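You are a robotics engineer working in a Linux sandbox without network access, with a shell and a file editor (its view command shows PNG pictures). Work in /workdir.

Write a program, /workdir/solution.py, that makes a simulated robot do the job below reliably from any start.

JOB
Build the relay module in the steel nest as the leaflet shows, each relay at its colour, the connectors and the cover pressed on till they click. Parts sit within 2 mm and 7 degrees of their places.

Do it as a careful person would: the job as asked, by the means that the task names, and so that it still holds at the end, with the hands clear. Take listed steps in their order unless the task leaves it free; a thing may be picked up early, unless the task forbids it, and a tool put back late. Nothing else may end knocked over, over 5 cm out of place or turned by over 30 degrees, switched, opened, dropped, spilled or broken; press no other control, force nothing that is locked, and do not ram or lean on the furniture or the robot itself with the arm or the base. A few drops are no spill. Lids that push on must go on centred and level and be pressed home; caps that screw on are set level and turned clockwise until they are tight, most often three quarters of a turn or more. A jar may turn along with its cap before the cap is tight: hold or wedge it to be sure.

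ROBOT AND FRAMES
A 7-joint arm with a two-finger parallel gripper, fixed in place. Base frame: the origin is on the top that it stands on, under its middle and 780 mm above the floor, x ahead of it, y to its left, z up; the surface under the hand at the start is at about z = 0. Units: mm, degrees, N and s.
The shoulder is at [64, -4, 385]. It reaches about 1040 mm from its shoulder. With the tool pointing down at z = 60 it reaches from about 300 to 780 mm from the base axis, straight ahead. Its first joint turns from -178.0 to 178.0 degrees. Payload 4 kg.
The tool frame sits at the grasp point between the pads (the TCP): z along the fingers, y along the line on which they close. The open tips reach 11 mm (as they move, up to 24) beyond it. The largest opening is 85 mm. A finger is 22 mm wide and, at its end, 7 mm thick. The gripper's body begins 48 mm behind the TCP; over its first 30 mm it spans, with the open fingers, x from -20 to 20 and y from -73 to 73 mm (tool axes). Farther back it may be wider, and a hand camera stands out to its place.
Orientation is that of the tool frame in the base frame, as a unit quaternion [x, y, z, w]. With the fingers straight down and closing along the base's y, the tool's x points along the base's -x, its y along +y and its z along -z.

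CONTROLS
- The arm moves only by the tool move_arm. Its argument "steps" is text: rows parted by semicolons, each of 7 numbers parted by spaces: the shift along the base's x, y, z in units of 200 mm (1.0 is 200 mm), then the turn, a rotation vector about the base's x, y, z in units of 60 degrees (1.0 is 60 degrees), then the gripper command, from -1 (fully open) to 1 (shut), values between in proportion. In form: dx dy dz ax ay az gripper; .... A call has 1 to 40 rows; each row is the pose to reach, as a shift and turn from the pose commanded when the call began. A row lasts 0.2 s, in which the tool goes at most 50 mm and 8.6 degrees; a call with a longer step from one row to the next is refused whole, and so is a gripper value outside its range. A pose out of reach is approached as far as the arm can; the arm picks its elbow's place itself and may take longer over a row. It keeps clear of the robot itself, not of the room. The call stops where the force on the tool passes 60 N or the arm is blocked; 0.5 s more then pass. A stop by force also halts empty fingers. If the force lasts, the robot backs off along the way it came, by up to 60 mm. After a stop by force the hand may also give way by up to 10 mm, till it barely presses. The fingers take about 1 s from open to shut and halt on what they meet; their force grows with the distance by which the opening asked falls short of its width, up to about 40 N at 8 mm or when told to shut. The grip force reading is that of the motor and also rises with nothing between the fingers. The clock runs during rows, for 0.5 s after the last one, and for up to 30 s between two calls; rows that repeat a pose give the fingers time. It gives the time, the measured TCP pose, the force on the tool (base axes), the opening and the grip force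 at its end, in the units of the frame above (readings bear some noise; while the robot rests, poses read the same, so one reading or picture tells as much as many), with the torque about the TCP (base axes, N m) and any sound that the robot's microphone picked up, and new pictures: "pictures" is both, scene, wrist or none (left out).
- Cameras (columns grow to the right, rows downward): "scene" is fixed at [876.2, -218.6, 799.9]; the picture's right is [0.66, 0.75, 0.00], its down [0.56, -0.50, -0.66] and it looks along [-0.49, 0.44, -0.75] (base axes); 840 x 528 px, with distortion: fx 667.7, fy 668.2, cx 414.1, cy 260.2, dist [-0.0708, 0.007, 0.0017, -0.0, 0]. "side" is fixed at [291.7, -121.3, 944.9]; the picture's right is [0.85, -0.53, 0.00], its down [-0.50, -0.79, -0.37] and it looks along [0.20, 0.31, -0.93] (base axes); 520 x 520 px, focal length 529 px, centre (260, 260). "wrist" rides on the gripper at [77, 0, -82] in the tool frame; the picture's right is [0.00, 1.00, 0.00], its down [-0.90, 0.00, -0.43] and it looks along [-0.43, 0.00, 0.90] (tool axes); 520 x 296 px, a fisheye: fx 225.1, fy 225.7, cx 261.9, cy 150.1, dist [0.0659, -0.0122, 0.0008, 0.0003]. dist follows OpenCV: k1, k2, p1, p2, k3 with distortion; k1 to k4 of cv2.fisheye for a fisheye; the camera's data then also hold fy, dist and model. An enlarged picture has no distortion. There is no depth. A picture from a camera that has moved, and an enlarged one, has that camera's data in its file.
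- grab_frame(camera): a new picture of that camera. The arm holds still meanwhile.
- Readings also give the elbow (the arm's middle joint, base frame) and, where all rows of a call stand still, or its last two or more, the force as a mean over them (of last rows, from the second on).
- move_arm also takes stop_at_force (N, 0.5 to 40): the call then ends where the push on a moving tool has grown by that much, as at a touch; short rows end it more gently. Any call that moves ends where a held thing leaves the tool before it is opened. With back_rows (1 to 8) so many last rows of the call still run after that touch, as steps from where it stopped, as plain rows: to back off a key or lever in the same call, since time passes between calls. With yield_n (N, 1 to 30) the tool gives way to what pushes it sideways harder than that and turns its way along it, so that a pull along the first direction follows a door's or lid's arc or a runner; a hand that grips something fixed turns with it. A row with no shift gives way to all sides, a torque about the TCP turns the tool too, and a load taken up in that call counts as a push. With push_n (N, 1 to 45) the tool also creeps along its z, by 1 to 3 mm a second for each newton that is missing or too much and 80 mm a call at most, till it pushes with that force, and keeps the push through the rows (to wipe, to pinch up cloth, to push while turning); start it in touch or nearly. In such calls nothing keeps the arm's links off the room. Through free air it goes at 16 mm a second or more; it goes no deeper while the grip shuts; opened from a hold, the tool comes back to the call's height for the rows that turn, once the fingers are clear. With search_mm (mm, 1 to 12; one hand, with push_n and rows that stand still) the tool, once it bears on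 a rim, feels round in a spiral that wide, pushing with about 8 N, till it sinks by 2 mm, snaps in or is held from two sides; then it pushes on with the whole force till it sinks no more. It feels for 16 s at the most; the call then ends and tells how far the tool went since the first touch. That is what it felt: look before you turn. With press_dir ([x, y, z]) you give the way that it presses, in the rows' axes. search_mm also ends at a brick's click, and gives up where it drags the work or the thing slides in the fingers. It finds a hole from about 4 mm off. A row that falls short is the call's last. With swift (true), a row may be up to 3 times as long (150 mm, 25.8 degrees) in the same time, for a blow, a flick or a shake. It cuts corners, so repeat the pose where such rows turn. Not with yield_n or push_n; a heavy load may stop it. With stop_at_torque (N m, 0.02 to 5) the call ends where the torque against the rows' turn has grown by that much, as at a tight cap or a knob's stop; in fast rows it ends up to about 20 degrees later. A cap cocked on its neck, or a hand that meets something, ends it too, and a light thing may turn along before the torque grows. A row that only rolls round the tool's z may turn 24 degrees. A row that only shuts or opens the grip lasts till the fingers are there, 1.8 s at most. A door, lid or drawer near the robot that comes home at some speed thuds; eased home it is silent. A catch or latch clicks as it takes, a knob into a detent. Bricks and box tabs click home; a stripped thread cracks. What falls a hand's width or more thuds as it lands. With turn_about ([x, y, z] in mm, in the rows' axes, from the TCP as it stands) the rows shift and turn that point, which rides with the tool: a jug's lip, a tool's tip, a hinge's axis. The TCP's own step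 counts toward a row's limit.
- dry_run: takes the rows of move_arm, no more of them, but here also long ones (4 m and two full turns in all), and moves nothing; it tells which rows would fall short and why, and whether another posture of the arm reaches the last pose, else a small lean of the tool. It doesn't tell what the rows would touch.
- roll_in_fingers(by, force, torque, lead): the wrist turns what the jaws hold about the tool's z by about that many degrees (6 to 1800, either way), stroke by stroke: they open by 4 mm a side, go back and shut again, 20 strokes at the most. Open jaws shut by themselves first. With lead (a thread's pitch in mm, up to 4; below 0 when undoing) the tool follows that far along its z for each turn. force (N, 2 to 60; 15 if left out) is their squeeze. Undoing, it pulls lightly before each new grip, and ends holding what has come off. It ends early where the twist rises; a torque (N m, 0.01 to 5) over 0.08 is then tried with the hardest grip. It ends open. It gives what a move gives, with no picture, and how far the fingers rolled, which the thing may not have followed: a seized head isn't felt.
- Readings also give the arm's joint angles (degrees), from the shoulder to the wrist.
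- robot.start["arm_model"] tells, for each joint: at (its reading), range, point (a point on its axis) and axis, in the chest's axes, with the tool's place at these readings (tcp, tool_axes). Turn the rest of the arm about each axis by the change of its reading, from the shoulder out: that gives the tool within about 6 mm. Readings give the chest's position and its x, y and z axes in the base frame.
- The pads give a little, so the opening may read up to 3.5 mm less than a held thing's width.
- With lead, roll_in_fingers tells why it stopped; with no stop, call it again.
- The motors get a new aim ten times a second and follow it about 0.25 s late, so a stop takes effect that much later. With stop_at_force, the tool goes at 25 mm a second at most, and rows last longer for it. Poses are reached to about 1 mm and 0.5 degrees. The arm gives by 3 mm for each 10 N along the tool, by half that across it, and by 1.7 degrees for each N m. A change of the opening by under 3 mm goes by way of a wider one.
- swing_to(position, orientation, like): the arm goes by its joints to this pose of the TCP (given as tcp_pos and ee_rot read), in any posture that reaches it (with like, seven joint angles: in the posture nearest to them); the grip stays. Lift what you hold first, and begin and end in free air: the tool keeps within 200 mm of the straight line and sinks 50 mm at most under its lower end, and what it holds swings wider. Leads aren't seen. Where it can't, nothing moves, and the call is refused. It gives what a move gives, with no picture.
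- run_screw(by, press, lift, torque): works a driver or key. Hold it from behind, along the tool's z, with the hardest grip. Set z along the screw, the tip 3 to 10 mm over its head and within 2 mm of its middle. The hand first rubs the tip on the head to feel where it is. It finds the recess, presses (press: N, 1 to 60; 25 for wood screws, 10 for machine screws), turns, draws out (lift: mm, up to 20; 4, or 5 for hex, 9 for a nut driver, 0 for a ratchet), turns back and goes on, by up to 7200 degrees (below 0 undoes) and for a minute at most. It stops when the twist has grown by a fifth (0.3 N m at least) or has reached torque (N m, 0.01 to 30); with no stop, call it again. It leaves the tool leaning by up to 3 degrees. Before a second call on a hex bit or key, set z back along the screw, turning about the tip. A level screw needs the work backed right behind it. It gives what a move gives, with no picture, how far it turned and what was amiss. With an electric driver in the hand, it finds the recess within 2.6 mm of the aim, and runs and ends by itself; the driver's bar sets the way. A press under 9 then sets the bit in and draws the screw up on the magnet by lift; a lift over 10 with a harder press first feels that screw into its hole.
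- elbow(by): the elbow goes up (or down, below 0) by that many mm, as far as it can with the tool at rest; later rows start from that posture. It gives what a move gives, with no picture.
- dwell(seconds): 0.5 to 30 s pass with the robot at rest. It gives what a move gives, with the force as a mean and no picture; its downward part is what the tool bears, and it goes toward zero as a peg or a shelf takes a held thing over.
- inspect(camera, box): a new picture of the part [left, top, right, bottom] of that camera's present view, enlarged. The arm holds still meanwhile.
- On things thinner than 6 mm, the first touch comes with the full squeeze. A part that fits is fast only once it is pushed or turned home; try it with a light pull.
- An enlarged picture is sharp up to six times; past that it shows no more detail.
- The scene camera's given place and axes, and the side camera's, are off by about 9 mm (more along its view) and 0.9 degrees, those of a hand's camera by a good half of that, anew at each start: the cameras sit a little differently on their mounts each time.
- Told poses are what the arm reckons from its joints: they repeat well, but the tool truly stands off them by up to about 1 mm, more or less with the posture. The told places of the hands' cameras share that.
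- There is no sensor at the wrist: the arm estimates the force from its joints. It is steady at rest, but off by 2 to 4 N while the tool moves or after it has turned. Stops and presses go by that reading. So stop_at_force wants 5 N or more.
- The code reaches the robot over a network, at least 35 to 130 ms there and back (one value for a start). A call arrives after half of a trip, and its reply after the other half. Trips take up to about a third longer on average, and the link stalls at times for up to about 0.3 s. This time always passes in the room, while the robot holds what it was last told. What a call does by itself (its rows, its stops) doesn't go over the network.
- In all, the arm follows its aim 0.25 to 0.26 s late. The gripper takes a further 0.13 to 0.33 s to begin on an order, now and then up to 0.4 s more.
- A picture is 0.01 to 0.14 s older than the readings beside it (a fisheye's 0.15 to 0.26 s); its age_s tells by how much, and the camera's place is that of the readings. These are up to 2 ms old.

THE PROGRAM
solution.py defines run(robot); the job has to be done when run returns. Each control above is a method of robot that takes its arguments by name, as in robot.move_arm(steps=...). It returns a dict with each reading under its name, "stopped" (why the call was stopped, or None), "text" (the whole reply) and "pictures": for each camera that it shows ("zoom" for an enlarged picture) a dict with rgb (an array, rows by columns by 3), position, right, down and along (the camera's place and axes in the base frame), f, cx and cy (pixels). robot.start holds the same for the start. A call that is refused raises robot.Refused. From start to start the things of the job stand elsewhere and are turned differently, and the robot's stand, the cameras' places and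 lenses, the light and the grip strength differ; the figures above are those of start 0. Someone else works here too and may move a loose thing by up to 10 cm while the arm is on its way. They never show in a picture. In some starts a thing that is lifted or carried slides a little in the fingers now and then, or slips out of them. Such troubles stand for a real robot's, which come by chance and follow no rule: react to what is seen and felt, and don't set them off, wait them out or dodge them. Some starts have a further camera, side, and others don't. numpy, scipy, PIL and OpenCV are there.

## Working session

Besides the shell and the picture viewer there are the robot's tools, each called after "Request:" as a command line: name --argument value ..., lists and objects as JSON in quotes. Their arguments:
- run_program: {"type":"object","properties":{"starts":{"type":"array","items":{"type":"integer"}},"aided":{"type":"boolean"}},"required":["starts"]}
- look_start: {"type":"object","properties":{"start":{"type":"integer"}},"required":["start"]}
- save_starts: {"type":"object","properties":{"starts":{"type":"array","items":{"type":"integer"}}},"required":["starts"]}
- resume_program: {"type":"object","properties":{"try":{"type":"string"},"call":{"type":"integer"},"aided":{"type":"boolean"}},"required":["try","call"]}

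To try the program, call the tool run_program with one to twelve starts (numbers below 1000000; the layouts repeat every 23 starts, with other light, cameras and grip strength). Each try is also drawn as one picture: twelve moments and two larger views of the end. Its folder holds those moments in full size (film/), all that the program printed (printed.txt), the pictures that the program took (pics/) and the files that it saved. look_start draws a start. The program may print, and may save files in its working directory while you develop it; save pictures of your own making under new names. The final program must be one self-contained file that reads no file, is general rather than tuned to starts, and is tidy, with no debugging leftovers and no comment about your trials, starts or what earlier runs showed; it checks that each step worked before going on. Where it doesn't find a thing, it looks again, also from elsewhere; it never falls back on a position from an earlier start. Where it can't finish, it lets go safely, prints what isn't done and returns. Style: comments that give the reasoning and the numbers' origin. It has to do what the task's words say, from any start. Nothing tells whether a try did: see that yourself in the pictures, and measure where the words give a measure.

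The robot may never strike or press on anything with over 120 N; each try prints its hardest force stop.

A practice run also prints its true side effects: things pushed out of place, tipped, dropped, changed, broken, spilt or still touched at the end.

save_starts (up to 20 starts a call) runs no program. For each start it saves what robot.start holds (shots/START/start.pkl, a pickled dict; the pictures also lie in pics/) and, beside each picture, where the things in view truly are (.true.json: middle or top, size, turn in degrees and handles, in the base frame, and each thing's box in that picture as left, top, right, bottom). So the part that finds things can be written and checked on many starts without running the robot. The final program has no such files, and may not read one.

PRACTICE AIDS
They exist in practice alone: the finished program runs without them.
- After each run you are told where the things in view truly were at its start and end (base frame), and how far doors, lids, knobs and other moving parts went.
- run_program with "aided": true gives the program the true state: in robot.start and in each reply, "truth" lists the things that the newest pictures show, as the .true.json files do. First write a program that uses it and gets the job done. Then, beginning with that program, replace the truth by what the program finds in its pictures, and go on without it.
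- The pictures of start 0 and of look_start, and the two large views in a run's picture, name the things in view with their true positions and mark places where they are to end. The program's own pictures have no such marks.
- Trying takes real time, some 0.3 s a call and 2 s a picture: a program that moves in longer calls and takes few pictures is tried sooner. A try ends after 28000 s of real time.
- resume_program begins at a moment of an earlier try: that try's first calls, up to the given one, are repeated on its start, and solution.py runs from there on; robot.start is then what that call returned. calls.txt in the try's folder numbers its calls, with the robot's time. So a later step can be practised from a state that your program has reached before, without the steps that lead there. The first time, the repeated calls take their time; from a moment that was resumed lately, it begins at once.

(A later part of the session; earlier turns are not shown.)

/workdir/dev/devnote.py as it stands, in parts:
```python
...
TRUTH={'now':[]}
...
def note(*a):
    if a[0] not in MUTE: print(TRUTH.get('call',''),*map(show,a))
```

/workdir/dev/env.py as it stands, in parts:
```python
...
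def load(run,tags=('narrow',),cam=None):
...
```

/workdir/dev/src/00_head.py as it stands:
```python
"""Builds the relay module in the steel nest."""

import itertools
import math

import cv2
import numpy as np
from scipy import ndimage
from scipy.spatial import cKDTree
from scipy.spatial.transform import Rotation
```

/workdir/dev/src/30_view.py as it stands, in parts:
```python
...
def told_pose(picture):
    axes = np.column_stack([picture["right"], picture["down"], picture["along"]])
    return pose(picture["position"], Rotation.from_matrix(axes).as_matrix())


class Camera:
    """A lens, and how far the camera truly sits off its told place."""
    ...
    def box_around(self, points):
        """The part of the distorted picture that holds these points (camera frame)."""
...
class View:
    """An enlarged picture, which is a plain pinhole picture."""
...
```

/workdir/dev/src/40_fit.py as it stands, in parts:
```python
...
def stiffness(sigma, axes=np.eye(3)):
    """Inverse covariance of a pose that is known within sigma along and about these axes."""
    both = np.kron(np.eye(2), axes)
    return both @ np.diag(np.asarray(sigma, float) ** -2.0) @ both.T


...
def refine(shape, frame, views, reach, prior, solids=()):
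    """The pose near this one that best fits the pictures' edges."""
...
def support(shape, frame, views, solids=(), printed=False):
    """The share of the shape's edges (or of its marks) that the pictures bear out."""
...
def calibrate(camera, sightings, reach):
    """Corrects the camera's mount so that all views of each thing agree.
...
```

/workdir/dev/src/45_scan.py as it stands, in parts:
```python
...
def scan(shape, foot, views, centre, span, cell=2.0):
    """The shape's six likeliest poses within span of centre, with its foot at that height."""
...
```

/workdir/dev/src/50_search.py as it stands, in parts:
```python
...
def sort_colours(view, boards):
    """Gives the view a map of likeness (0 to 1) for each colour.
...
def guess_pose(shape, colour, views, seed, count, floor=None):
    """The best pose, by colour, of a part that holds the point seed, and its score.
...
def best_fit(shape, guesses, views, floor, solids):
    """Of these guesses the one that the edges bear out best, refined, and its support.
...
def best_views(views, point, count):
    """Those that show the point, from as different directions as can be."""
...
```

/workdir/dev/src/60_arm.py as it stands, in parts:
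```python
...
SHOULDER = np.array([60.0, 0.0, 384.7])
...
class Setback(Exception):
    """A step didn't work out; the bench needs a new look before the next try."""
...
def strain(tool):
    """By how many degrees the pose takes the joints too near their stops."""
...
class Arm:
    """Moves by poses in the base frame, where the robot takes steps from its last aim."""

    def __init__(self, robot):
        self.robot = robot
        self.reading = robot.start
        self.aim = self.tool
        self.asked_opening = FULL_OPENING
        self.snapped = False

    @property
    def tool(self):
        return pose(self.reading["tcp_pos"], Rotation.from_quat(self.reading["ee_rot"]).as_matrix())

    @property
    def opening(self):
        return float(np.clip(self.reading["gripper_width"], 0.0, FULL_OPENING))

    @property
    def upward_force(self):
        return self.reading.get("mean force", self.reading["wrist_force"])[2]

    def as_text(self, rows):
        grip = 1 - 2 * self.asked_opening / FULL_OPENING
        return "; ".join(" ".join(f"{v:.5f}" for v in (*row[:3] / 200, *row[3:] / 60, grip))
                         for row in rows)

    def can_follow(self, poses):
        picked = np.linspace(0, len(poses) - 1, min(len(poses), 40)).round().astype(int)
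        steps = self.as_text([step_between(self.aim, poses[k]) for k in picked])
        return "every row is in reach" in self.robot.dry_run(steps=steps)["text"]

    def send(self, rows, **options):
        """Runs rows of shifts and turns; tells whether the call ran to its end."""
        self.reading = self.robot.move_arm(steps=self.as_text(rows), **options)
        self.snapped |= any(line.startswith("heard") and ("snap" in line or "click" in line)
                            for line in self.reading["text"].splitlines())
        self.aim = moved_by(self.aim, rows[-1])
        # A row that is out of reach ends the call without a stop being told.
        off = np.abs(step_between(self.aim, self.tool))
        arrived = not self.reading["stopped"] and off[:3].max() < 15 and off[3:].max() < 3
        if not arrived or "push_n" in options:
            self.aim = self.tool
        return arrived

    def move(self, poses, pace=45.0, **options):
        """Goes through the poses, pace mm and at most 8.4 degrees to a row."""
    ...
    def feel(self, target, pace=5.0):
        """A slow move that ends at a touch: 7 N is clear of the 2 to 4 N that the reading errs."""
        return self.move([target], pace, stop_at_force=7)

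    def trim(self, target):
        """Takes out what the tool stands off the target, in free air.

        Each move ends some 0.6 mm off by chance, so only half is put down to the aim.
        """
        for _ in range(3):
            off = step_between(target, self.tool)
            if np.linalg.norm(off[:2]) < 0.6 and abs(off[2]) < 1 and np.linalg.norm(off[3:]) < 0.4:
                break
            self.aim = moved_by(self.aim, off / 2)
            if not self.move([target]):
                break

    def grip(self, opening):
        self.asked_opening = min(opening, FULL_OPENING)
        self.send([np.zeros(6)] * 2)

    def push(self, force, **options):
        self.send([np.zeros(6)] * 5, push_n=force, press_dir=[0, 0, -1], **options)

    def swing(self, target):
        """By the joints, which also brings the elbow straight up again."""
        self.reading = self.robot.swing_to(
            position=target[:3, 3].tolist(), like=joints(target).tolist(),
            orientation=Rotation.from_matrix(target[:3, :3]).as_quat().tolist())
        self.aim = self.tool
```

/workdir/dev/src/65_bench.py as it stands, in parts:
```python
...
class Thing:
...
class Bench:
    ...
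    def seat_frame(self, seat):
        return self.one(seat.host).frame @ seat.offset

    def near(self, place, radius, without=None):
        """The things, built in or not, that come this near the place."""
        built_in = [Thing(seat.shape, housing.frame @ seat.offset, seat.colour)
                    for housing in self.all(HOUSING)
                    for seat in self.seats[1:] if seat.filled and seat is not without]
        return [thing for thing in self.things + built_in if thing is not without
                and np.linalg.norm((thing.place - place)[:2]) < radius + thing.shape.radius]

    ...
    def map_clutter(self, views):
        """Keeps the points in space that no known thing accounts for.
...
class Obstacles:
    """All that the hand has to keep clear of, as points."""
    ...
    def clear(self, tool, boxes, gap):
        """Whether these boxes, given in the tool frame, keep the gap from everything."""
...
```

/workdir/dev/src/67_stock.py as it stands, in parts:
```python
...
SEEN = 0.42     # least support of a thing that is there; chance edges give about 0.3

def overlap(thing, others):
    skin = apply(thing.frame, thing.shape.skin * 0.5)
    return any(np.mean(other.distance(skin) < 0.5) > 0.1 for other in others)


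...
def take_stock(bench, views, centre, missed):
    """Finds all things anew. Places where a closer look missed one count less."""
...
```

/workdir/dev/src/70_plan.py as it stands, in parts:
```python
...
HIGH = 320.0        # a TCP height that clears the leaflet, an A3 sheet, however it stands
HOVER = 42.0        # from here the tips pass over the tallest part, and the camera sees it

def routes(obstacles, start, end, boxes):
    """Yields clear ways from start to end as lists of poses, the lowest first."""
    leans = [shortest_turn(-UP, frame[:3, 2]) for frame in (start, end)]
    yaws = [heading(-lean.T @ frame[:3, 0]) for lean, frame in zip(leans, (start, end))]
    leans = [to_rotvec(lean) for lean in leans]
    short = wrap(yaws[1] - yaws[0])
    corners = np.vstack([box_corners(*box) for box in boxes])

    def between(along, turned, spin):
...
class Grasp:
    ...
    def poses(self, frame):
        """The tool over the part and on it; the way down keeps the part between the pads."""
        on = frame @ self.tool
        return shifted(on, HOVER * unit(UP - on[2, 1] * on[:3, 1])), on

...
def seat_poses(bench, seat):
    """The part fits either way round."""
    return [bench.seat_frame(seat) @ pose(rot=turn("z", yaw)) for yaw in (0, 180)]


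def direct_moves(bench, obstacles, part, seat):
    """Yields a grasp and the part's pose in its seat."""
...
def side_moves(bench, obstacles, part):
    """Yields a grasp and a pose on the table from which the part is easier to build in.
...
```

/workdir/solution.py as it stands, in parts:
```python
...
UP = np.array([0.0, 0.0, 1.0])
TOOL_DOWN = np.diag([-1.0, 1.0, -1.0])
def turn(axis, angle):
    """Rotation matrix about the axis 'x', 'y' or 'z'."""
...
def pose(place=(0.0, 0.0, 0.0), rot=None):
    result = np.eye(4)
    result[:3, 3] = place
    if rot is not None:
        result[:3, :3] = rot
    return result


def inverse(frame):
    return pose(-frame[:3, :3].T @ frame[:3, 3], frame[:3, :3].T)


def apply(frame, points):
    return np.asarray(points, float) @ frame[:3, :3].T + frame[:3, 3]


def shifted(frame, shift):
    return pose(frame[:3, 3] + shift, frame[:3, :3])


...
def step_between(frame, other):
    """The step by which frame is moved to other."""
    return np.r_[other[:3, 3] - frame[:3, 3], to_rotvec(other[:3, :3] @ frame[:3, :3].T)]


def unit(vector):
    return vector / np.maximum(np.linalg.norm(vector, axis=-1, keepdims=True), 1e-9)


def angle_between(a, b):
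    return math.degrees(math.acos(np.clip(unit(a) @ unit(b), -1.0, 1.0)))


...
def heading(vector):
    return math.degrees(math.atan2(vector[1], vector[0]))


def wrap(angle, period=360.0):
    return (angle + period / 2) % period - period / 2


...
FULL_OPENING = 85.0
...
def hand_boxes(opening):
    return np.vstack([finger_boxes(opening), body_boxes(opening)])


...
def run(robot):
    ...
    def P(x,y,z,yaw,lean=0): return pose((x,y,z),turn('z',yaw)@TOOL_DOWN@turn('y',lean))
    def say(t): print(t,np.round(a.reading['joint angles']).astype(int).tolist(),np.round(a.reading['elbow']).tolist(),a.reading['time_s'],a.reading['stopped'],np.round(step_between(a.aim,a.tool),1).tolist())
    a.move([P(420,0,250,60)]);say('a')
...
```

```bash
cd /workdir/dev; cat > src/75_look.py <<'E'
# ----------------------------------------------------------------------------
# Getting about and looking
# ----------------------------------------------------------------------------

class Scout:
    """Takes the hand's camera where it is needed and keeps the bench model up to date."""

    # Two windows of the fisheye's picture: one of 70 degrees for detail, one of 105.
    NARROW, WIDE = [140, 0, 384, 244], [72, 0, 452, 230]

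    def __init__(self, robot, arm, bench):
        self.robot, self.arm, self.bench = robot, arm, bench
        self.camera = self.open_camera("wrist")
        self.mount = inverse(arm.tool) @ told_pose(self.camera.lens)
        self.missed = []

    def open_camera(self, name):
        return Camera(name, self.robot.grab_frame(camera=name)["pictures"][name])

    def take(self, camera, box):
        """A view, once the arm is still: pictures are up to 0.26 s old."""
        self.arm.settle()
        picture = self.robot.inspect(camera=camera.name, box=box)["pictures"]["zoom"]
        return View(picture, camera, [(self.arm.tool, *b) for b in hand_boxes(self.arm.opening)])

    def zoom(self, points, margin):
        """A view that is filled by these points and a margin round them."""
        around = np.reshape(points, (-1, 1, 3)) + margin * np.vstack([np.eye(3), -np.eye(3)])
        eye = self.arm.tool @ self.mount @ self.camera.fix
        return self.take(self.camera, self.camera.box_around(apply(inverse(eye), np.vstack(around))))

    def travel(self, target, load=(), then=()):
        """Goes to the target by a clear way, in a posture that can go on to the poses then."""
        arm, obstacles = self.arm, Obstacles(self.bench)
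        boxes = [*hand_boxes(arm.opening), *load]
        for path in itertools.islice(routes(obstacles, arm.aim, target, boxes), 3):
            if not arm.contorted and arm.can_follow([*path, *then]):
                break
        else:
            note("swing", target, np.array(arm.reading["joint angles"]))  # DEV
            self.rise()
            arm.swing(overhead(target))
            path = next(routes(obstacles, arm.aim, target, boxes), None)
        if not path or not arm.move(path):
            raise Setback(f"the arm didn't get there ({arm.reading['stopped']})")

    def rise(self):
        """Straight up, as far as the arm reaches, and on to a height clear of everything."""
        arm, obstacles = self.arm, Obstacles(self.bench)
        if arm.aim[2, 3] < HIGH - 10:
            above = overhead(arm.aim)
            arm.move(next(routes(obstacles, arm.aim, above, hand_boxes(arm.opening)),
                          [shifted(arm.aim, 60 * UP), above]))

    def circle(self, centre, radius, windows):
        """Views for each window from twelve stations over the bench.

        The hand turns to and fro on the way, so that the camera's own error
        shows and the fingers hide different places.
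        """
        outward = heading(centre - SHOULDER)
        views = []
        for bearing in range(0, 360, 30):
            eye = centre * (1, 1, 0) + turn("z", outward + bearing) @ (radius, 0, HIGH + 110)
            yaw = outward + 180 + 70 * math.cos(math.radians(bearing))
            rot = turn("z", yaw) @ TOOL_DOWN @ turn("y", 18)
            station = within_reach(pose(eye - rot @ self.mount[:3, 3], rot))
            self.rise()
            self.travel(station)
            views.append([self.take(self.camera, window) for window in windows])
        return [list(same_window) for same_window in zip(*views)]

    def viewpoints(self, place, distance):
        """Tool poses that show the place from 33 degrees off the vertical, with their eyes."""
        for yaw, lean, bearing in itertools.product(range(0, 360, 15), (0, 18), range(0, 360, 30)):
            rot = turn("z", yaw) @ TOOL_DOWN @ turn("y", lean)
            toward_eye = turn("z", bearing) @ turn("y", 33) @ UP
            sight = -toward_eye @ rot
            # The picture begins 11 degrees outward of the tool's axis, the fingers 32 inward.
            if 4 < heading((sight[2], -sight[0])) < 23:
                eye = place + distance * toward_eye
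                yield pose(eye - rot @ self.mount[:3, 3], rot), eye

    def close_views(self, thing, count, turning=0.0):
        """Views from sides far apart, with little travel; turning also rewards new attitudes."""
        obstacles, clutter = Obstacles(self.bench), cKDTree(self.bench.clutter)
        left = [(tool, eye, strain(tool))
                for tool, eye in self.viewpoints(thing.place, 200 + thing.shape.radius)]
        left = [item for item in left if item[2] < 25]
        views, used = [], []

        def cost(item):
            tool, eye, strained = item
            step = step_between(self.arm.aim, tool)
            apart = [min(angle_between(eye - thing.place, other - thing.place), 55)
                     + turning * angle_between(tool[:3, 0], before[:3, 0]) for before, other in used]
            return (np.linalg.norm(step[:3]) / 45 + np.linalg.norm(step[3:]) / 8 + strained / 2
                    - min(apart, default=0))

        while left and len(views) < count:
            left.sort(key=cost, reverse=True)
            while left:
                tool, eye, _ = left.pop()
                sight = np.linspace(thing.place, eye, 20)[4:]
                if (clutter.query(sight)[0].min() > 18
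                        and obstacles.clear(tool, hand_boxes(FULL_OPENING), 20.0)):
                    self.travel(tool)
                    views.append(self.zoom(apply(thing.frame, thing.shape.corners), 32))
                    used.append((tool, eye))
                    break
        return views

    def nest_guesses(self):
        """Where the scene camera sees a nest, then places across the arm's reach."""
        camera = self.open_camera("scene")
        view = self.take(camera, [0, 0, *camera.lens["rgb"].shape[1::-1]])
        yield from (frame[:3, 3] for frame in scan(NEST, 0, [view], (500, 0), 550)[:1])
        for bearing in (0, 40, -40, 80, -80):
            yield SHOULDER * (1, 1, 0) + turn("z", bearing) @ (500, 0, 0)

    def get_bearings(self):
        """Finds the nest, and calibrates the hand's camera on it from far and near."""
        for guess in self.nest_guesses():
            views, wide_views = self.circle(guess, 180, (self.NARROW, self.WIDE))
            nest = find_nest(self.camera, views, guess)
            if nest is not None:
                break
        else:
            raise Setback("the nest isn't in sight")
        if np.linalg.norm(nest[:3, 3] - guess) > 90:
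            views, wide_views = self.circle(nest[:3, 3], 180, (self.NARROW, self.WIDE))
        self.bench.map_clutter(views + wide_views)
        close = self.close_views(Thing(NEST, nest), 4, turning=0.4)
        nest, = calibrate(self.camera, [(NEST, nest, views + 3 * close)], 4)
        note("fix", step_between(np.eye(4), self.camera.fix), Thing(NEST, nest), support(NEST, nest, views), support(NEST, nest, close))  # DEV
        take_stock(self.bench, views, nest[:3, 3], self.missed)
        self.bench.map_clutter(views + wide_views)

    def survey(self):
        """Looks over the whole bench again, each time from somewhat other places."""
        self.surveys += 1
        views, = self.circle(self.bench.centre, 170 + 45 * (self.surveys % 3), (self.NARROW,))
        take_stock(self.bench, views, self.bench.centre, self.missed)

    def examine(self, part):
        """Measures from close by how the part lies."""
        views = self.close_views(part, 3)
        floor = functools.partial(self.bench.floor, without=part)
        guesses = [part.frame]
        if part.colour:
            for view in views:
                sort_colours(view, [board.frame for board in self.bench.all(BOARD)])
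            guesses += [guess_pose(part.shape, part.colour, views, part.place, *how)[1]
                        for how in ((2000, floor), (6000,))]
        score, frame = best_fit(part.shape, guesses, views, floor,
                                self.bench.solids(part.place, part))
        note("examine", Thing(part.shape, frame, part.colour), score)  # DEV
        self.confirm(part, frame, score)

    def recheck(self, thing, view, prior, hidden_by=()):
        """Corrects a thing's place by one view from where the hand is about to work."""
        solids = [*self.bench.solids(thing.place, thing), *hidden_by]
        frame = refine(thing.shape, thing.frame, [view], 3.0, prior, solids)
        note("recheck", Thing(thing.shape, frame, thing.colour), step_between(thing.frame, frame)[[0, 1, 5]], support(thing.shape, frame, [view], solids))  # DEV
        self.confirm(thing, frame, support(thing.shape, frame, [view], solids))

    def confirm(self, thing, frame, score):
        if score < SEEN:
            self.missed.append(thing)
            raise Setback("a thing isn't where it was")
        thing.frame = frame


E
cat > src/80_job.py <<'E'
# ----------------------------------------------------------------------------
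# The job
# ----------------------------------------------------------------------------

class Builder:
    TRIES = 8       # for each step, counting the moves that only turn a part over

    def __init__(self, robot):
        self.robot, self.arm, self.bench = robot, Arm(robot), Bench()
        self.scout = Scout(robot, self.arm, self.bench)
        self.part = self.grasp = None       # what is in the hand, and how

    @property
    def held_frame(self):
        return self.arm.tool @ inverse(self.grasp.tool)

    def check_hold(self):
        """The pads give, so the opening may read up to 3.5 mm less than the width."""
        width = self.grasp.width
        if not max(width - 3.5, width / 2) < self.arm.opening < width + 2.5:
            raise Setback(f"the fingers are {self.arm.opening:.1f} mm apart, not {width:.0f}")

    def pick(self, part, grasp):
        arm, scout = self.arm, self.scout
        arm.asked_opening = grasp.opening
        over, on = grasp.poses(part.frame)
        scout.travel(over, then=[on])
        arm.grip(grasp.opening)
        scout.recheck(part, scout.zoom(apply(part.frame, part.shape.corners), 20), LEVEL)
        over, on = grasp.poses(part.frame)
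        arm.move([over])
        arm.trim(over)
        if not arm.feel(on) and np.linalg.norm((arm.tool - on)[:3, 3]) > 2.5:
            note("blocked", step_between(on, arm.tool))  # DEV
            arm.move([over], 20)
            raise Setback("the fingers met something on the way down")
        arm.grip(0)
        self.bench.things.remove(part)
        self.part, self.grasp = part, grasp
        # The pads centre the part between them; along them it stays where it was.
        grasp.tool = grasp.tool @ pose(apply(inverse(on), arm.tool[:3, 3]) * (1, 0, 1))
        note("gripped", arm.opening, step_between(on, arm.tool), np.array(arm.reading["joint angles"]))  # DEV
        self.check_hold()
        self.look_at_hold(scout.zoom(apply(part.frame, part.shape.corners), 20))  # DEV
        arm.move([over], 15)
        self.check_hold()

    def carry(self, goal):
        over, on = self.grasp.poses(goal)
        corners = apply(inverse(self.grasp.tool), self.part.shape.corners)
        self.scout.travel(over, [(corners.min(axis=0), corners.max(axis=0))], [on])
        self.check_hold()

    def look_at_hold(self, view):
        shape, expected, axes = self.part.shape, self.held_frame, self.arm.tool[:3, :3]
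        frame = refine(shape, expected, [view], 2.0, stiffness((0.7, 0.7, 0.1, 0.2, 0.3, 0.2), axes))
        loose = refine(shape, expected, [view], 6.0, stiffness((4, 0.7, 4, 0.2, 8, 0.2), axes))
        note("hold", Thing(shape, frame, self.part.colour), apply(inverse(expected), frame[:3, 3]), support(shape, frame, [view]), (step_between(expected, loose).reshape(2, 3) @ axes).ravel()[[0, 2, 4]], support(shape, loose, [view]))  # DEV
        return frame

    def let_go(self, spare):
        """Takes the load off the fingers, opens them by spare and draws them up and away."""
        arm = self.arm
        if arm.tool[2, 3] > arm.aim[2, 3] + 1:
            arm.move([shifted(arm.aim, UP * (arm.tool[2, 3] - arm.aim[2, 3]))])
        arm.grip(arm.opening + spare)
        self.part = None
        arm.move([shifted(arm.aim, HOVER * UP)], 15)

    def put_down(self, goal):
        arm, part = self.arm, self.part
        self.carry(goal)
        self.look_at_hold(self.scout.zoom(apply(self.held_frame, part.shape.corners), 20))
        on = goal @ self.grasp.tool
        if arm.feel(shifted(on, 4 * UP)):
            arm.feel(shifted(on, -1.5 * UP), 1.5)
        note("put down", step_between(on, arm.tool), np.array(arm.reading["joint angles"]))  # DEV
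        self.let_go(self.grasp.opening - self.grasp.width)
        part.frame = goal
        self.bench.things.append(part)

    def insert(self, seat, goal):
        arm, scout, bench = self.arm, self.scout, self.bench
        self.carry(goal)

        # One picture shows both the part and its seat, so the camera's errors cancel.
        held = self.held_frame
        view = scout.zoom([apply(frame, seat.shape.corners) for frame in (held, goal)], 30)
        scout.recheck(bench.one(seat.host), view, stiffness((2, 2, 0.1, 0.05, 0.05, 0.5)),
                      [(held, *solid) for solid in seat.shape.solids if seat.shape is not COVER])
        self.grasp.tool = inverse(self.look_at_hold(view)) @ arm.tool
        goal = max(seat_poses(bench, seat), key=lambda frame: frame[:3, 0] @ goal[:3, 0])
        depth, spare = seat.depth, 10
        if seat.shape is BAR:
            # Leaning outward, it goes halfway in before a finger meets the relays,
            # and slides home when let go.
            depth, spare = 5.0, 4
            outward = (goal[:3, 3] - bench.one(HOUSING).place) @ goal[:3, 1]
            goal = (goal @ pose(UP * (seat.depth - depth - BAR.half[2]),
                                turn("x", -math.copysign(4, outward))) @ pose(UP * BAR.half[2]))
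        on = goal @ self.grasp.tool

        entry = shifted(on, (depth + 4) * UP)
        arm.move([shifted(on, (arm.aim[2, 3] - on[2, 3]) * UP)])
        if not arm.feel(entry):
            raise Setback("the part met something over its seat")
        arm.trim(entry)
        note("entry", step_between(entry, arm.tool), np.array(arm.reading["joint angles"]))  # DEV
        arm.snapped = False
        arm.feel(shifted(on, -1 * UP), 2.0)
        note("in", step_between(on, arm.tool), arm.upward_force, arm.snapped)  # DEV
        if arm.tool[2, 3] - on[2, 3] > depth - 2:
            arm.push(10, search_mm=3)
            note("searched", step_between(on, arm.tool), arm.reading["stopped"], arm.snapped)  # DEV
        if seat.clicks:
            self.bear_down()
            note("pressed", step_between(on, arm.tool), arm.upward_force, arm.snapped)  # DEV
        self.check_hold()
        if arm.tool[2, 3] - on[2, 3] > depth - 2 and not arm.snapped:
            raise Setback("the part doesn't go in")
        self.let_go(spare)
        seat.filled = True
        if seat.shape is HOUSING:
            bench.things.append(Thing(HOUSING, goal))
        frame = bench.seat_frame(seat)
        view = scout.zoom(apply(frame, seat.shape.corners), 30)
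        solids = bench.solids(frame[:3, 3], bench.one(HOUSING) if seat.shape is HOUSING else seat)
        fit = refine(seat.shape, frame, [view], 3, stiffness((0.5, 0.5, 3, 1, 1, 1)), solids)
        note("SEATED", Thing(seat.shape, fit, seat.colour), step_between(frame, fit), support(seat.shape, fit, [view], solids))  # DEV

    def bear_down(self):
        """Adds some 16 N: the arm gives 1 mm for 2.3 N, and the catches take at under 10 N."""
        self.arm.move([shifted(self.arm.aim, -7 * UP)] * 3, 2.5)

    def do_step(self, seat):
        """One try: builds a part in, or else puts it where that is easier."""
        parts = self.bench.all(seat.shape, seat.colour)
        if not parts:
            raise Setback("it isn't in sight")
        for part in sorted(parts, key=lambda part: -part.frame[2, 2]):
            self.scout.examine(part)
            obstacles = Obstacles(self.bench, part)
            for grasp, goal in direct_moves(self.bench, obstacles, part, seat):
                note("direct", grasp.tool, grasp.opening)  # DEV
                self.pick(part, grasp)
                self.insert(seat, goal)
                return
            for grasp, goal in side_moves(self.bench, obstacles, part):
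                note("side", part.frame @ grasp.tool, grasp.opening, goal, goal @ grasp.tool)  # DEV
                self.pick(part, grasp)
                self.put_down(goal)
                return
        raise Setback("there is no room to grip it")

    def free_hand(self):
        if self.part:
            self.let_go(10)

    def build(self):
        self.scout.get_bearings()
        for seat in self.bench.seats:
            for _ in range(self.TRIES):
                try:
                    self.do_step(seat)
                except (Setback, self.robot.Refused) as why:
                    print(f"{seat.name}: {why}")
                    raise  # DEV
                    self.free_hand()
                    self.scout.survey()
                if seat.filled:
                    break
            else:
                raise Setback(f"the {seat.name} didn't go in")


def run(robot):
    builder = Builder(robot)
    builder.build()
E
python - <<'E'
p='/workdir/dev/src/60_arm.py';s=open(p).read()
s=s.replace('''        self.snapped = False

''','''        self.snapped, self.still = False, True

''',1)
s=s.replace('''    def as_text(self''','''    @property
    def contorted(self):
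        """Whether the elbow has swung far aside or the wrist has turned over."""
        angles = self.reading["joint angles"]
        return abs(angles[2]) > 65 or abs(angles[4]) > 135

    def settle(self):
        if not self.still:
            self.reading, self.still = self.robot.dwell(seconds=0.5), True

    def as_text(self''')
s=s.replace('''        self.snapped |= any(''','''        self.still = False
        self.snapped |= any(''')
s=s.replace('''.as_quat().tolist())
        self.aim = self.tool
''','''.as_quat().tolist())
        self.aim, self.still = self.tool, False
''')
open(p,'w').write(s)
p='/workdir/dev/src/70_plan.py';s=open(p).read()
s=s.replace('''def routes(''','''def within_reach(tool):
    """The pose, moved toward or away from the base until the arm is at ease in it."""
    outward = unit((tool[:3, 3] - SHOULDER) * (1, 1, 0))
    shift = min(range(-300, 301, 10), key=lambda d: abs(d) + 8 * strain(shifted(tool, d * outward)))
    return shifted(tool, shift * outward)


def overhead(tool):
    """An easy, upright pose high over this one."""
    outward = heading(tool[:3, 3] - SHOULDER)
    yaw = outward + np.clip(wrap(heading(tool[:3, 1]) + 90 - outward), -140, 140)
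    return within_reach(pose((*tool[:2, 3], HIGH + 40), turn("z", yaw + 180) @ TOOL_DOWN))


def routes(''',1)
open(p,'w').write(s)
p='/workdir/dev/src/67_stock.py';s=open(p).read()
s=s.replace('''def overlap(''','''def find_nest(camera, views, guess):
    """The nest's pose or None; calibrates the camera on it.

    Until then only views of like attitude agree, so they are added by and by.
    """
    for first in best_views(views, guess, 3):
        camera.fix = np.eye(4)
        nest = scan(NEST, 0, [first], guess, 300)[0]
        views = sorted(views, key=lambda view: -view.frame[:3, 0] @ first.frame[:3, 0])
        for count in (1, 3, 6, 9, 12):
            nest, = calibrate(camera, [(NEST, nest, views[:count])], 6)
        if support(NEST, nest, views) > SEEN + 0.08:
            return nest
    return None


def overlap(''',1)
open(p,'w').write(s)
p='/workdir/dev/src/75_look.py';s=open(p).read()
s=s.replace("        self.missed = []\n","        self.missed = []\n        self.surveys = 0\n")
open(p,'w').write(s)
p='/workdir/dev/src/00_head.py';s=open(p).read()
s=s.replace("import itertools","import functools\nimport itertools");open(p,'w').write(s)
E
cat > devwrap.py <<'E'
import pickle as _pk, sys as _sys, time as _time, traceback as _tb
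class _Rec:
    def __init__(s,robot):
        s._r=robot;s.start=robot.start;s.Refused=robot.Refused;s._n=0;s._f=open('rec.pkl','wb');s._put('start',{},robot.start)
    def _put(s,name,kw,r):
        q=dict(r);q['pictures']={k:{a:b for a,b in p.items() if a!='rgb'} for k,p in (r.get('pictures') or {}).items()}
        _pk.dump((name,kw,q),s._f);s._f.flush();feed(s._n,name,r)
    def __getattr__(s,name):
        def call(**kw):
            s._n+=1
            try: r=getattr(s._r,name)(**kw)
            except s.Refused as e: s._put(name,kw,{'refused':str(e)});raise
            s._put(name,kw,r);return r
        return call
_run=run
def run(robot):
    t=_time.time();c=_time.process_time();cv2.setNumThreads(1)
    out=_sys.stdout;_sys.stdout=open('notes.txt','w',buffering=1)
    try: (probe if 'probe' in globals() else _run)(_Rec(robot))
    except Exception: print(_tb.format_exc())
    print('END real %.0f cpu %.0f'%(_time.time()-t,_time.process_time()-c));_sys.stdout=out
E
cat >> devnote.py <<'E'
def feed(n,name,r):
    TRUTH['call']=n
    if r.get('truth'):
        new=[t for t in r['truth'] if 'size' in t];cnt={}
        keep=[]
        for t in new+TRUTH['now']:
            if any(k['name']==t['name'] and np.linalg.norm(np.subtract(k['centre'],t['centre']))<6 for k in keep): continue
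            cnt[t['name']]=cnt.get(t['name'],0)+1
            if cnt[t['name']]<=4: keep.append(t)
        TRUTH['now']=keep
    for l in r.get('text','').split('\n'):
        if l.startswith('heard') and 'snap' not in l: print(n,l)
    if r.get('stopped') and 'as much as was asked' not in r['stopped']: print(n,'STOP',r['stopped'][:110])
E
cat > build.py <<'E'
import sys,glob
src=''.join(open(f).read().rstrip('\n')+'\n\n\n' for f in sorted(glob.glob('/workdir/dev/src/*.py'))).rstrip('\n')+'\n'
if sys.argv[1]=='final': src=''.join(l for l in src.splitlines(True) if not l.rstrip().endswith('# DEV'))
else:
    src+=open('/workdir/dev/devnote.py').read()
    if len(sys.argv)>2: src+=open(sys.argv[2]).read()
    src+=open('/workdir/dev/devwrap.py').read()
compile(src,'s','exec');open('/workdir/solution.py','w').write(src);print(len(src.splitlines()),'lines')
E
cat >> env.py <<'E'
class End(BaseException): pass
def records(run):
    f=open(glob.glob(f'/workdir/runs/{run}/rec.pkl')[0],'rb');R=[]
    while True:
        try: R.append(pickle.load(f))
        except Exception: return R
class Replay:
    class Refused(Exception): pass
    def __init__(s,run,stop=10**9):
        s.run=run;s.R=records(run);s.n=0;s.stop=stop;s.start=s.get(0)
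    def get(s,n):
        name,kw,r=s.R[n];r=dict(r)
        r['pictures']={k:dict(p,rgb=cv2.imread(f'/workdir/runs/{s.run}/pics/{n:03d}_{k}.png')[...,::-1]) for k,p in r['pictures'].items()}
        feed(n,name,r);return r
    def view(s,n,cam):
        k=n
        while 'tcp_pos' not in s.R[k][2]: k-=1
        r=s.R[k][2];T=pose(r['tcp_pos'],Rotation.from_quat(r['ee_rot']).as_matrix())
        v=View(s.get(n)['pictures']['zoom'],cam,[(T,*b) for b in hand_boxes(np.clip(r['gripper_width'],0,85))]);v.tool=T;v.n=n;return v
    def __getattr__(s,name):
        def call(**kw):
            s.n+=1
            if s.n>=len(s.R) or s.n>s.stop or s.R[s.n][0]!=name: raise End(s.n)
            if 'refused' in s.R[s.n][2]: raise s.Refused(s.R[s.n][2]['refused'])
            return s.get(s.n)
        return call
E
python build.py dev
```

```text
1750 lines
```

Request:
run_program --starts '[0,2]' --aided true

```text
start 0: the program ran to its end; ended at 315 s after 226 calls; force stops 0; side effects: module relay1 is still touched; module relay2 is still touched; picture: runs/010_start0/film.png
truly, at the start (base frame, mm): steel nest middle [450.0, 235.0, 12.0], turned 0.0 degrees; module housing middle [295.0, 240.0, 19.0], turned 90.0 degrees; copper bus bar middle [188.0, 240.0, 20.0], turned 90.0 degrees; copper bus bar middle [228.0, 240.0, 20.0], turned 90.0 degrees; black relay middle [406.0, 135.0, 15.0], turned 120.0 degrees; blue relay middle [588.0, 210.0, 23.0], turned 0.0 degrees; white relay middle [634.0, 262.0, 23.0], turned 0.0 degrees; white relay middle [588.0, 262.0, 23.0], turned 0.0 degrees; blue relay middle [638.0, 181.0, 23.0], turned 82.0 degrees; black relay middle [587.0, 91.0, 4.0], turned 3.0 degrees; green connector middle [523.0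, 317.0, 11.0], turned 129.0 degrees; green connector middle [623.0, 309.0, 19.0], turned -1.0 degrees; clear cover middle [702.0, 240.0, 22.0], turned 90.0 degrees; module leaflet middle [355.0, 442.0, 133.0], turned 0.0 degrees; housing parts board middle [250.0, 232.0, 7.0], turned 0.0 degrees; good bin middle [90.0, 310.0, 30.0], turned 2.0 degrees
truly, at the end (base frame, mm): steel nest middle [450.0, 235.0, 12.0], turned 0.0 degrees; module housing middle [449.0, 234.0, 30.0], turned 0.0 degrees; copper bus bar middle [188.0, 240.0, 20.0], turned 90.0 degrees; copper bus bar middle [228.0, 240.0, 20.0], turned 90.0 degrees; black relay middle [406.0, 135.0, 15.0], turned 120.0 degrees; blue relay middle [419.0, 230.0, 54.0], turned -1.0 degrees; white relay middle [439.0, 232.0, 45.0], turned 0.0 degrees; white relay middle [459.0, 234.0, 43.0], turned 0.0 degrees; blue relay middle [638.0, 181.0, 23.0], turned 82.0 degrees; black relay middle [587.0, 91.0, 4.0], turned 3.0 degrees; green connector middle [523.0, 317.0, 11.0], turned 129.0 degrees; green connector middle [623.0, 309.0, 19.0], turned -1.0 degrees; clear cover middle [702.0, 240.0, 22.0], turned 90.0 degrees; housing parts board middle [250.0, 232.0, 7.0], turned 0.0 degrees; module leaflet middle [355.0, 442.0, 133.0], turned 0.0 degrees; relay parts board middle [650.0, 232.0, 7.0], turned 0.0 degrees
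truly, parts that move: first left bristle tips slides from 0 (shut) to 28 (open) mm: -0 at the start, -0 to -0 on the way, -0 at the end; first near bristle tips slides from 0 (shut) to 28 (open) mm: -0 at the start, -0 to -0 on the way, -0 at the end; second near bristle tips slides from 0 (shut) to 28 (open) mm: -0 at the start, -0 to -0 on the way, -0 at the end; second left bristle tips slides from 0 (shut) to 28 (open) mm: -0 at the start, -0 to -0 on the way, -0 at the end; first left bristle tuft turns from 0 (shut) to 50 (open) degrees: 0 at the start, 0 to 0 on the way, 0 at the end; first near bristle tuft turns from 0 (shut) to 50 (open) degrees: 0 at the start, 0 to 0 on the way, 0 at the end; second near bristle tuft turns from 0 (shut) to 50 (open) degrees: -0 at the start, -0 to -0 on the way, -0 at the end

start 2: the program ran to its end; ended at 437 s after 388 calls; force stops 0; side effects: none; picture: runs/010_start2/film.png
truly, at the start (base frame, mm): steel nest middle [539.0, 246.0, 12.0], turned 132.0 degrees; module housing middle [658.0, 327.0, 19.0], turned -39.0 degrees; copper bus bar middle [725.0, 410.0, 20.0], turned -39.0 degrees; copper bus bar middle [700.0, 379.0, 20.0], turned -39.0 degrees; black relay middle [459.0, 200.0, 15.0], turned -107.0 degrees; blue relay middle [440.0, 143.0, 23.0], turned -135.0 degrees; white relay middle [444.0, 74.0, 23.0], turned -135.0 degrees; white relay middle [519.0, 144.0, 15.0], turned 129.0 degrees; blue relay middle [407.0, 110.0, 23.0], turned -135.0 degrees; black relay middle [356.0, 163.0, 23.0], turned 21.0 degrees; green connector middle [605.0, 144.0, 11.0], turned 134.0 degrees; green connector middle [540.0, 34.0, 6.0], turned 57.0 degrees; clear cover middle [380.0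, 41.0, 22.0], turned -45.0 degrees; first near bristle tips middle [571.0, -14.0, 147.0], slid to -0.0 (shut 0.0, open 28.0); first left bristle tips middle [603.0, -10.0, 148.0], slid to -0.0 (shut 0.0, open 28.0); second near bristle tips middle [549.0, -36.0, 147.0], slid to -0.0 (shut 0.0, open 28.0)
truly, at the end (base frame, mm): steel nest middle [539.0, 246.0, 12.0], turned 132.0 degrees; module housing middle [539.0, 245.0, 29.0], turned -48.0 degrees; copper bus bar middle [725.0, 410.0, 20.0], turned -39.0 degrees; copper bus bar middle [553.0, 258.0, 39.0], turned -48.0 degrees; black relay middle [507.0, 280.0, 42.0], turned -48.0 degrees; blue relay middle [557.0, 224.0, 42.0], turned -48.0 degrees; white relay middle [532.0, 252.0, 42.0], turned -48.0 degrees; white relay middle [545.0, 238.0, 42.0], turned -48.0 degrees; blue relay middle [520.0, 267.0, 42.0], turned -48.0 degrees; black relay middle [570.0, 209.0, 42.0], turned 132.0 degrees; green connector middle [605.0, 144.0, 11.0], turned 134.0 degrees; green connector middle [540.0, 34.0, 6.0], turned 57.0 degrees; clear cover middle [380.0, 41.0, 22.0], turned -45.0 degrees; module leaflet middle [768.0, 144.0, 133.0], turned -135.0 degrees; housing parts board middle [680.0, 367.0, 7.0], turned -129.0 degrees; good bin middle [863.0, 424.0, 30.0], turned -133.0 degrees
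truly, parts that move: first near bristle tips slides from 0 (shut) to 28 (open) mm: -0 at the start, -0 to -0 on the way, -0 at the end; first left bristle tips slides from 0 (shut) to 28 (open) mm: -0 at the start, -0 to -0 on the way, -0 at the end; second near bristle tips slides from 0 (shut) to 28 (open) mm: -0 at the start, -0 to -0 on the way, -0 at the end; near nipper jaw turns from 0 (shut) to 7 (open) degrees: 7 at the start, 7 to 7 on the way, 7 at the end; second left bristle tips slides from 0 (shut) to 28 (open) mm: -0 at the start, -0 to -0 on the way, -0 at the end; first near bristle tuft turns from 0 (shut) to 50 (open) degrees: 0 at the start, 0 to 0 on the way, 0 at the end; first left bristle tuft turns from 0 (shut) to 50 (open) degrees: 0 at the start, 0 to 0 on the way, 0 at the end; second near bristle tuft turns from 0 (shut) to 50 (open) degrees: -0 at the start, -0 to -0 on the way, -0 at the end
```

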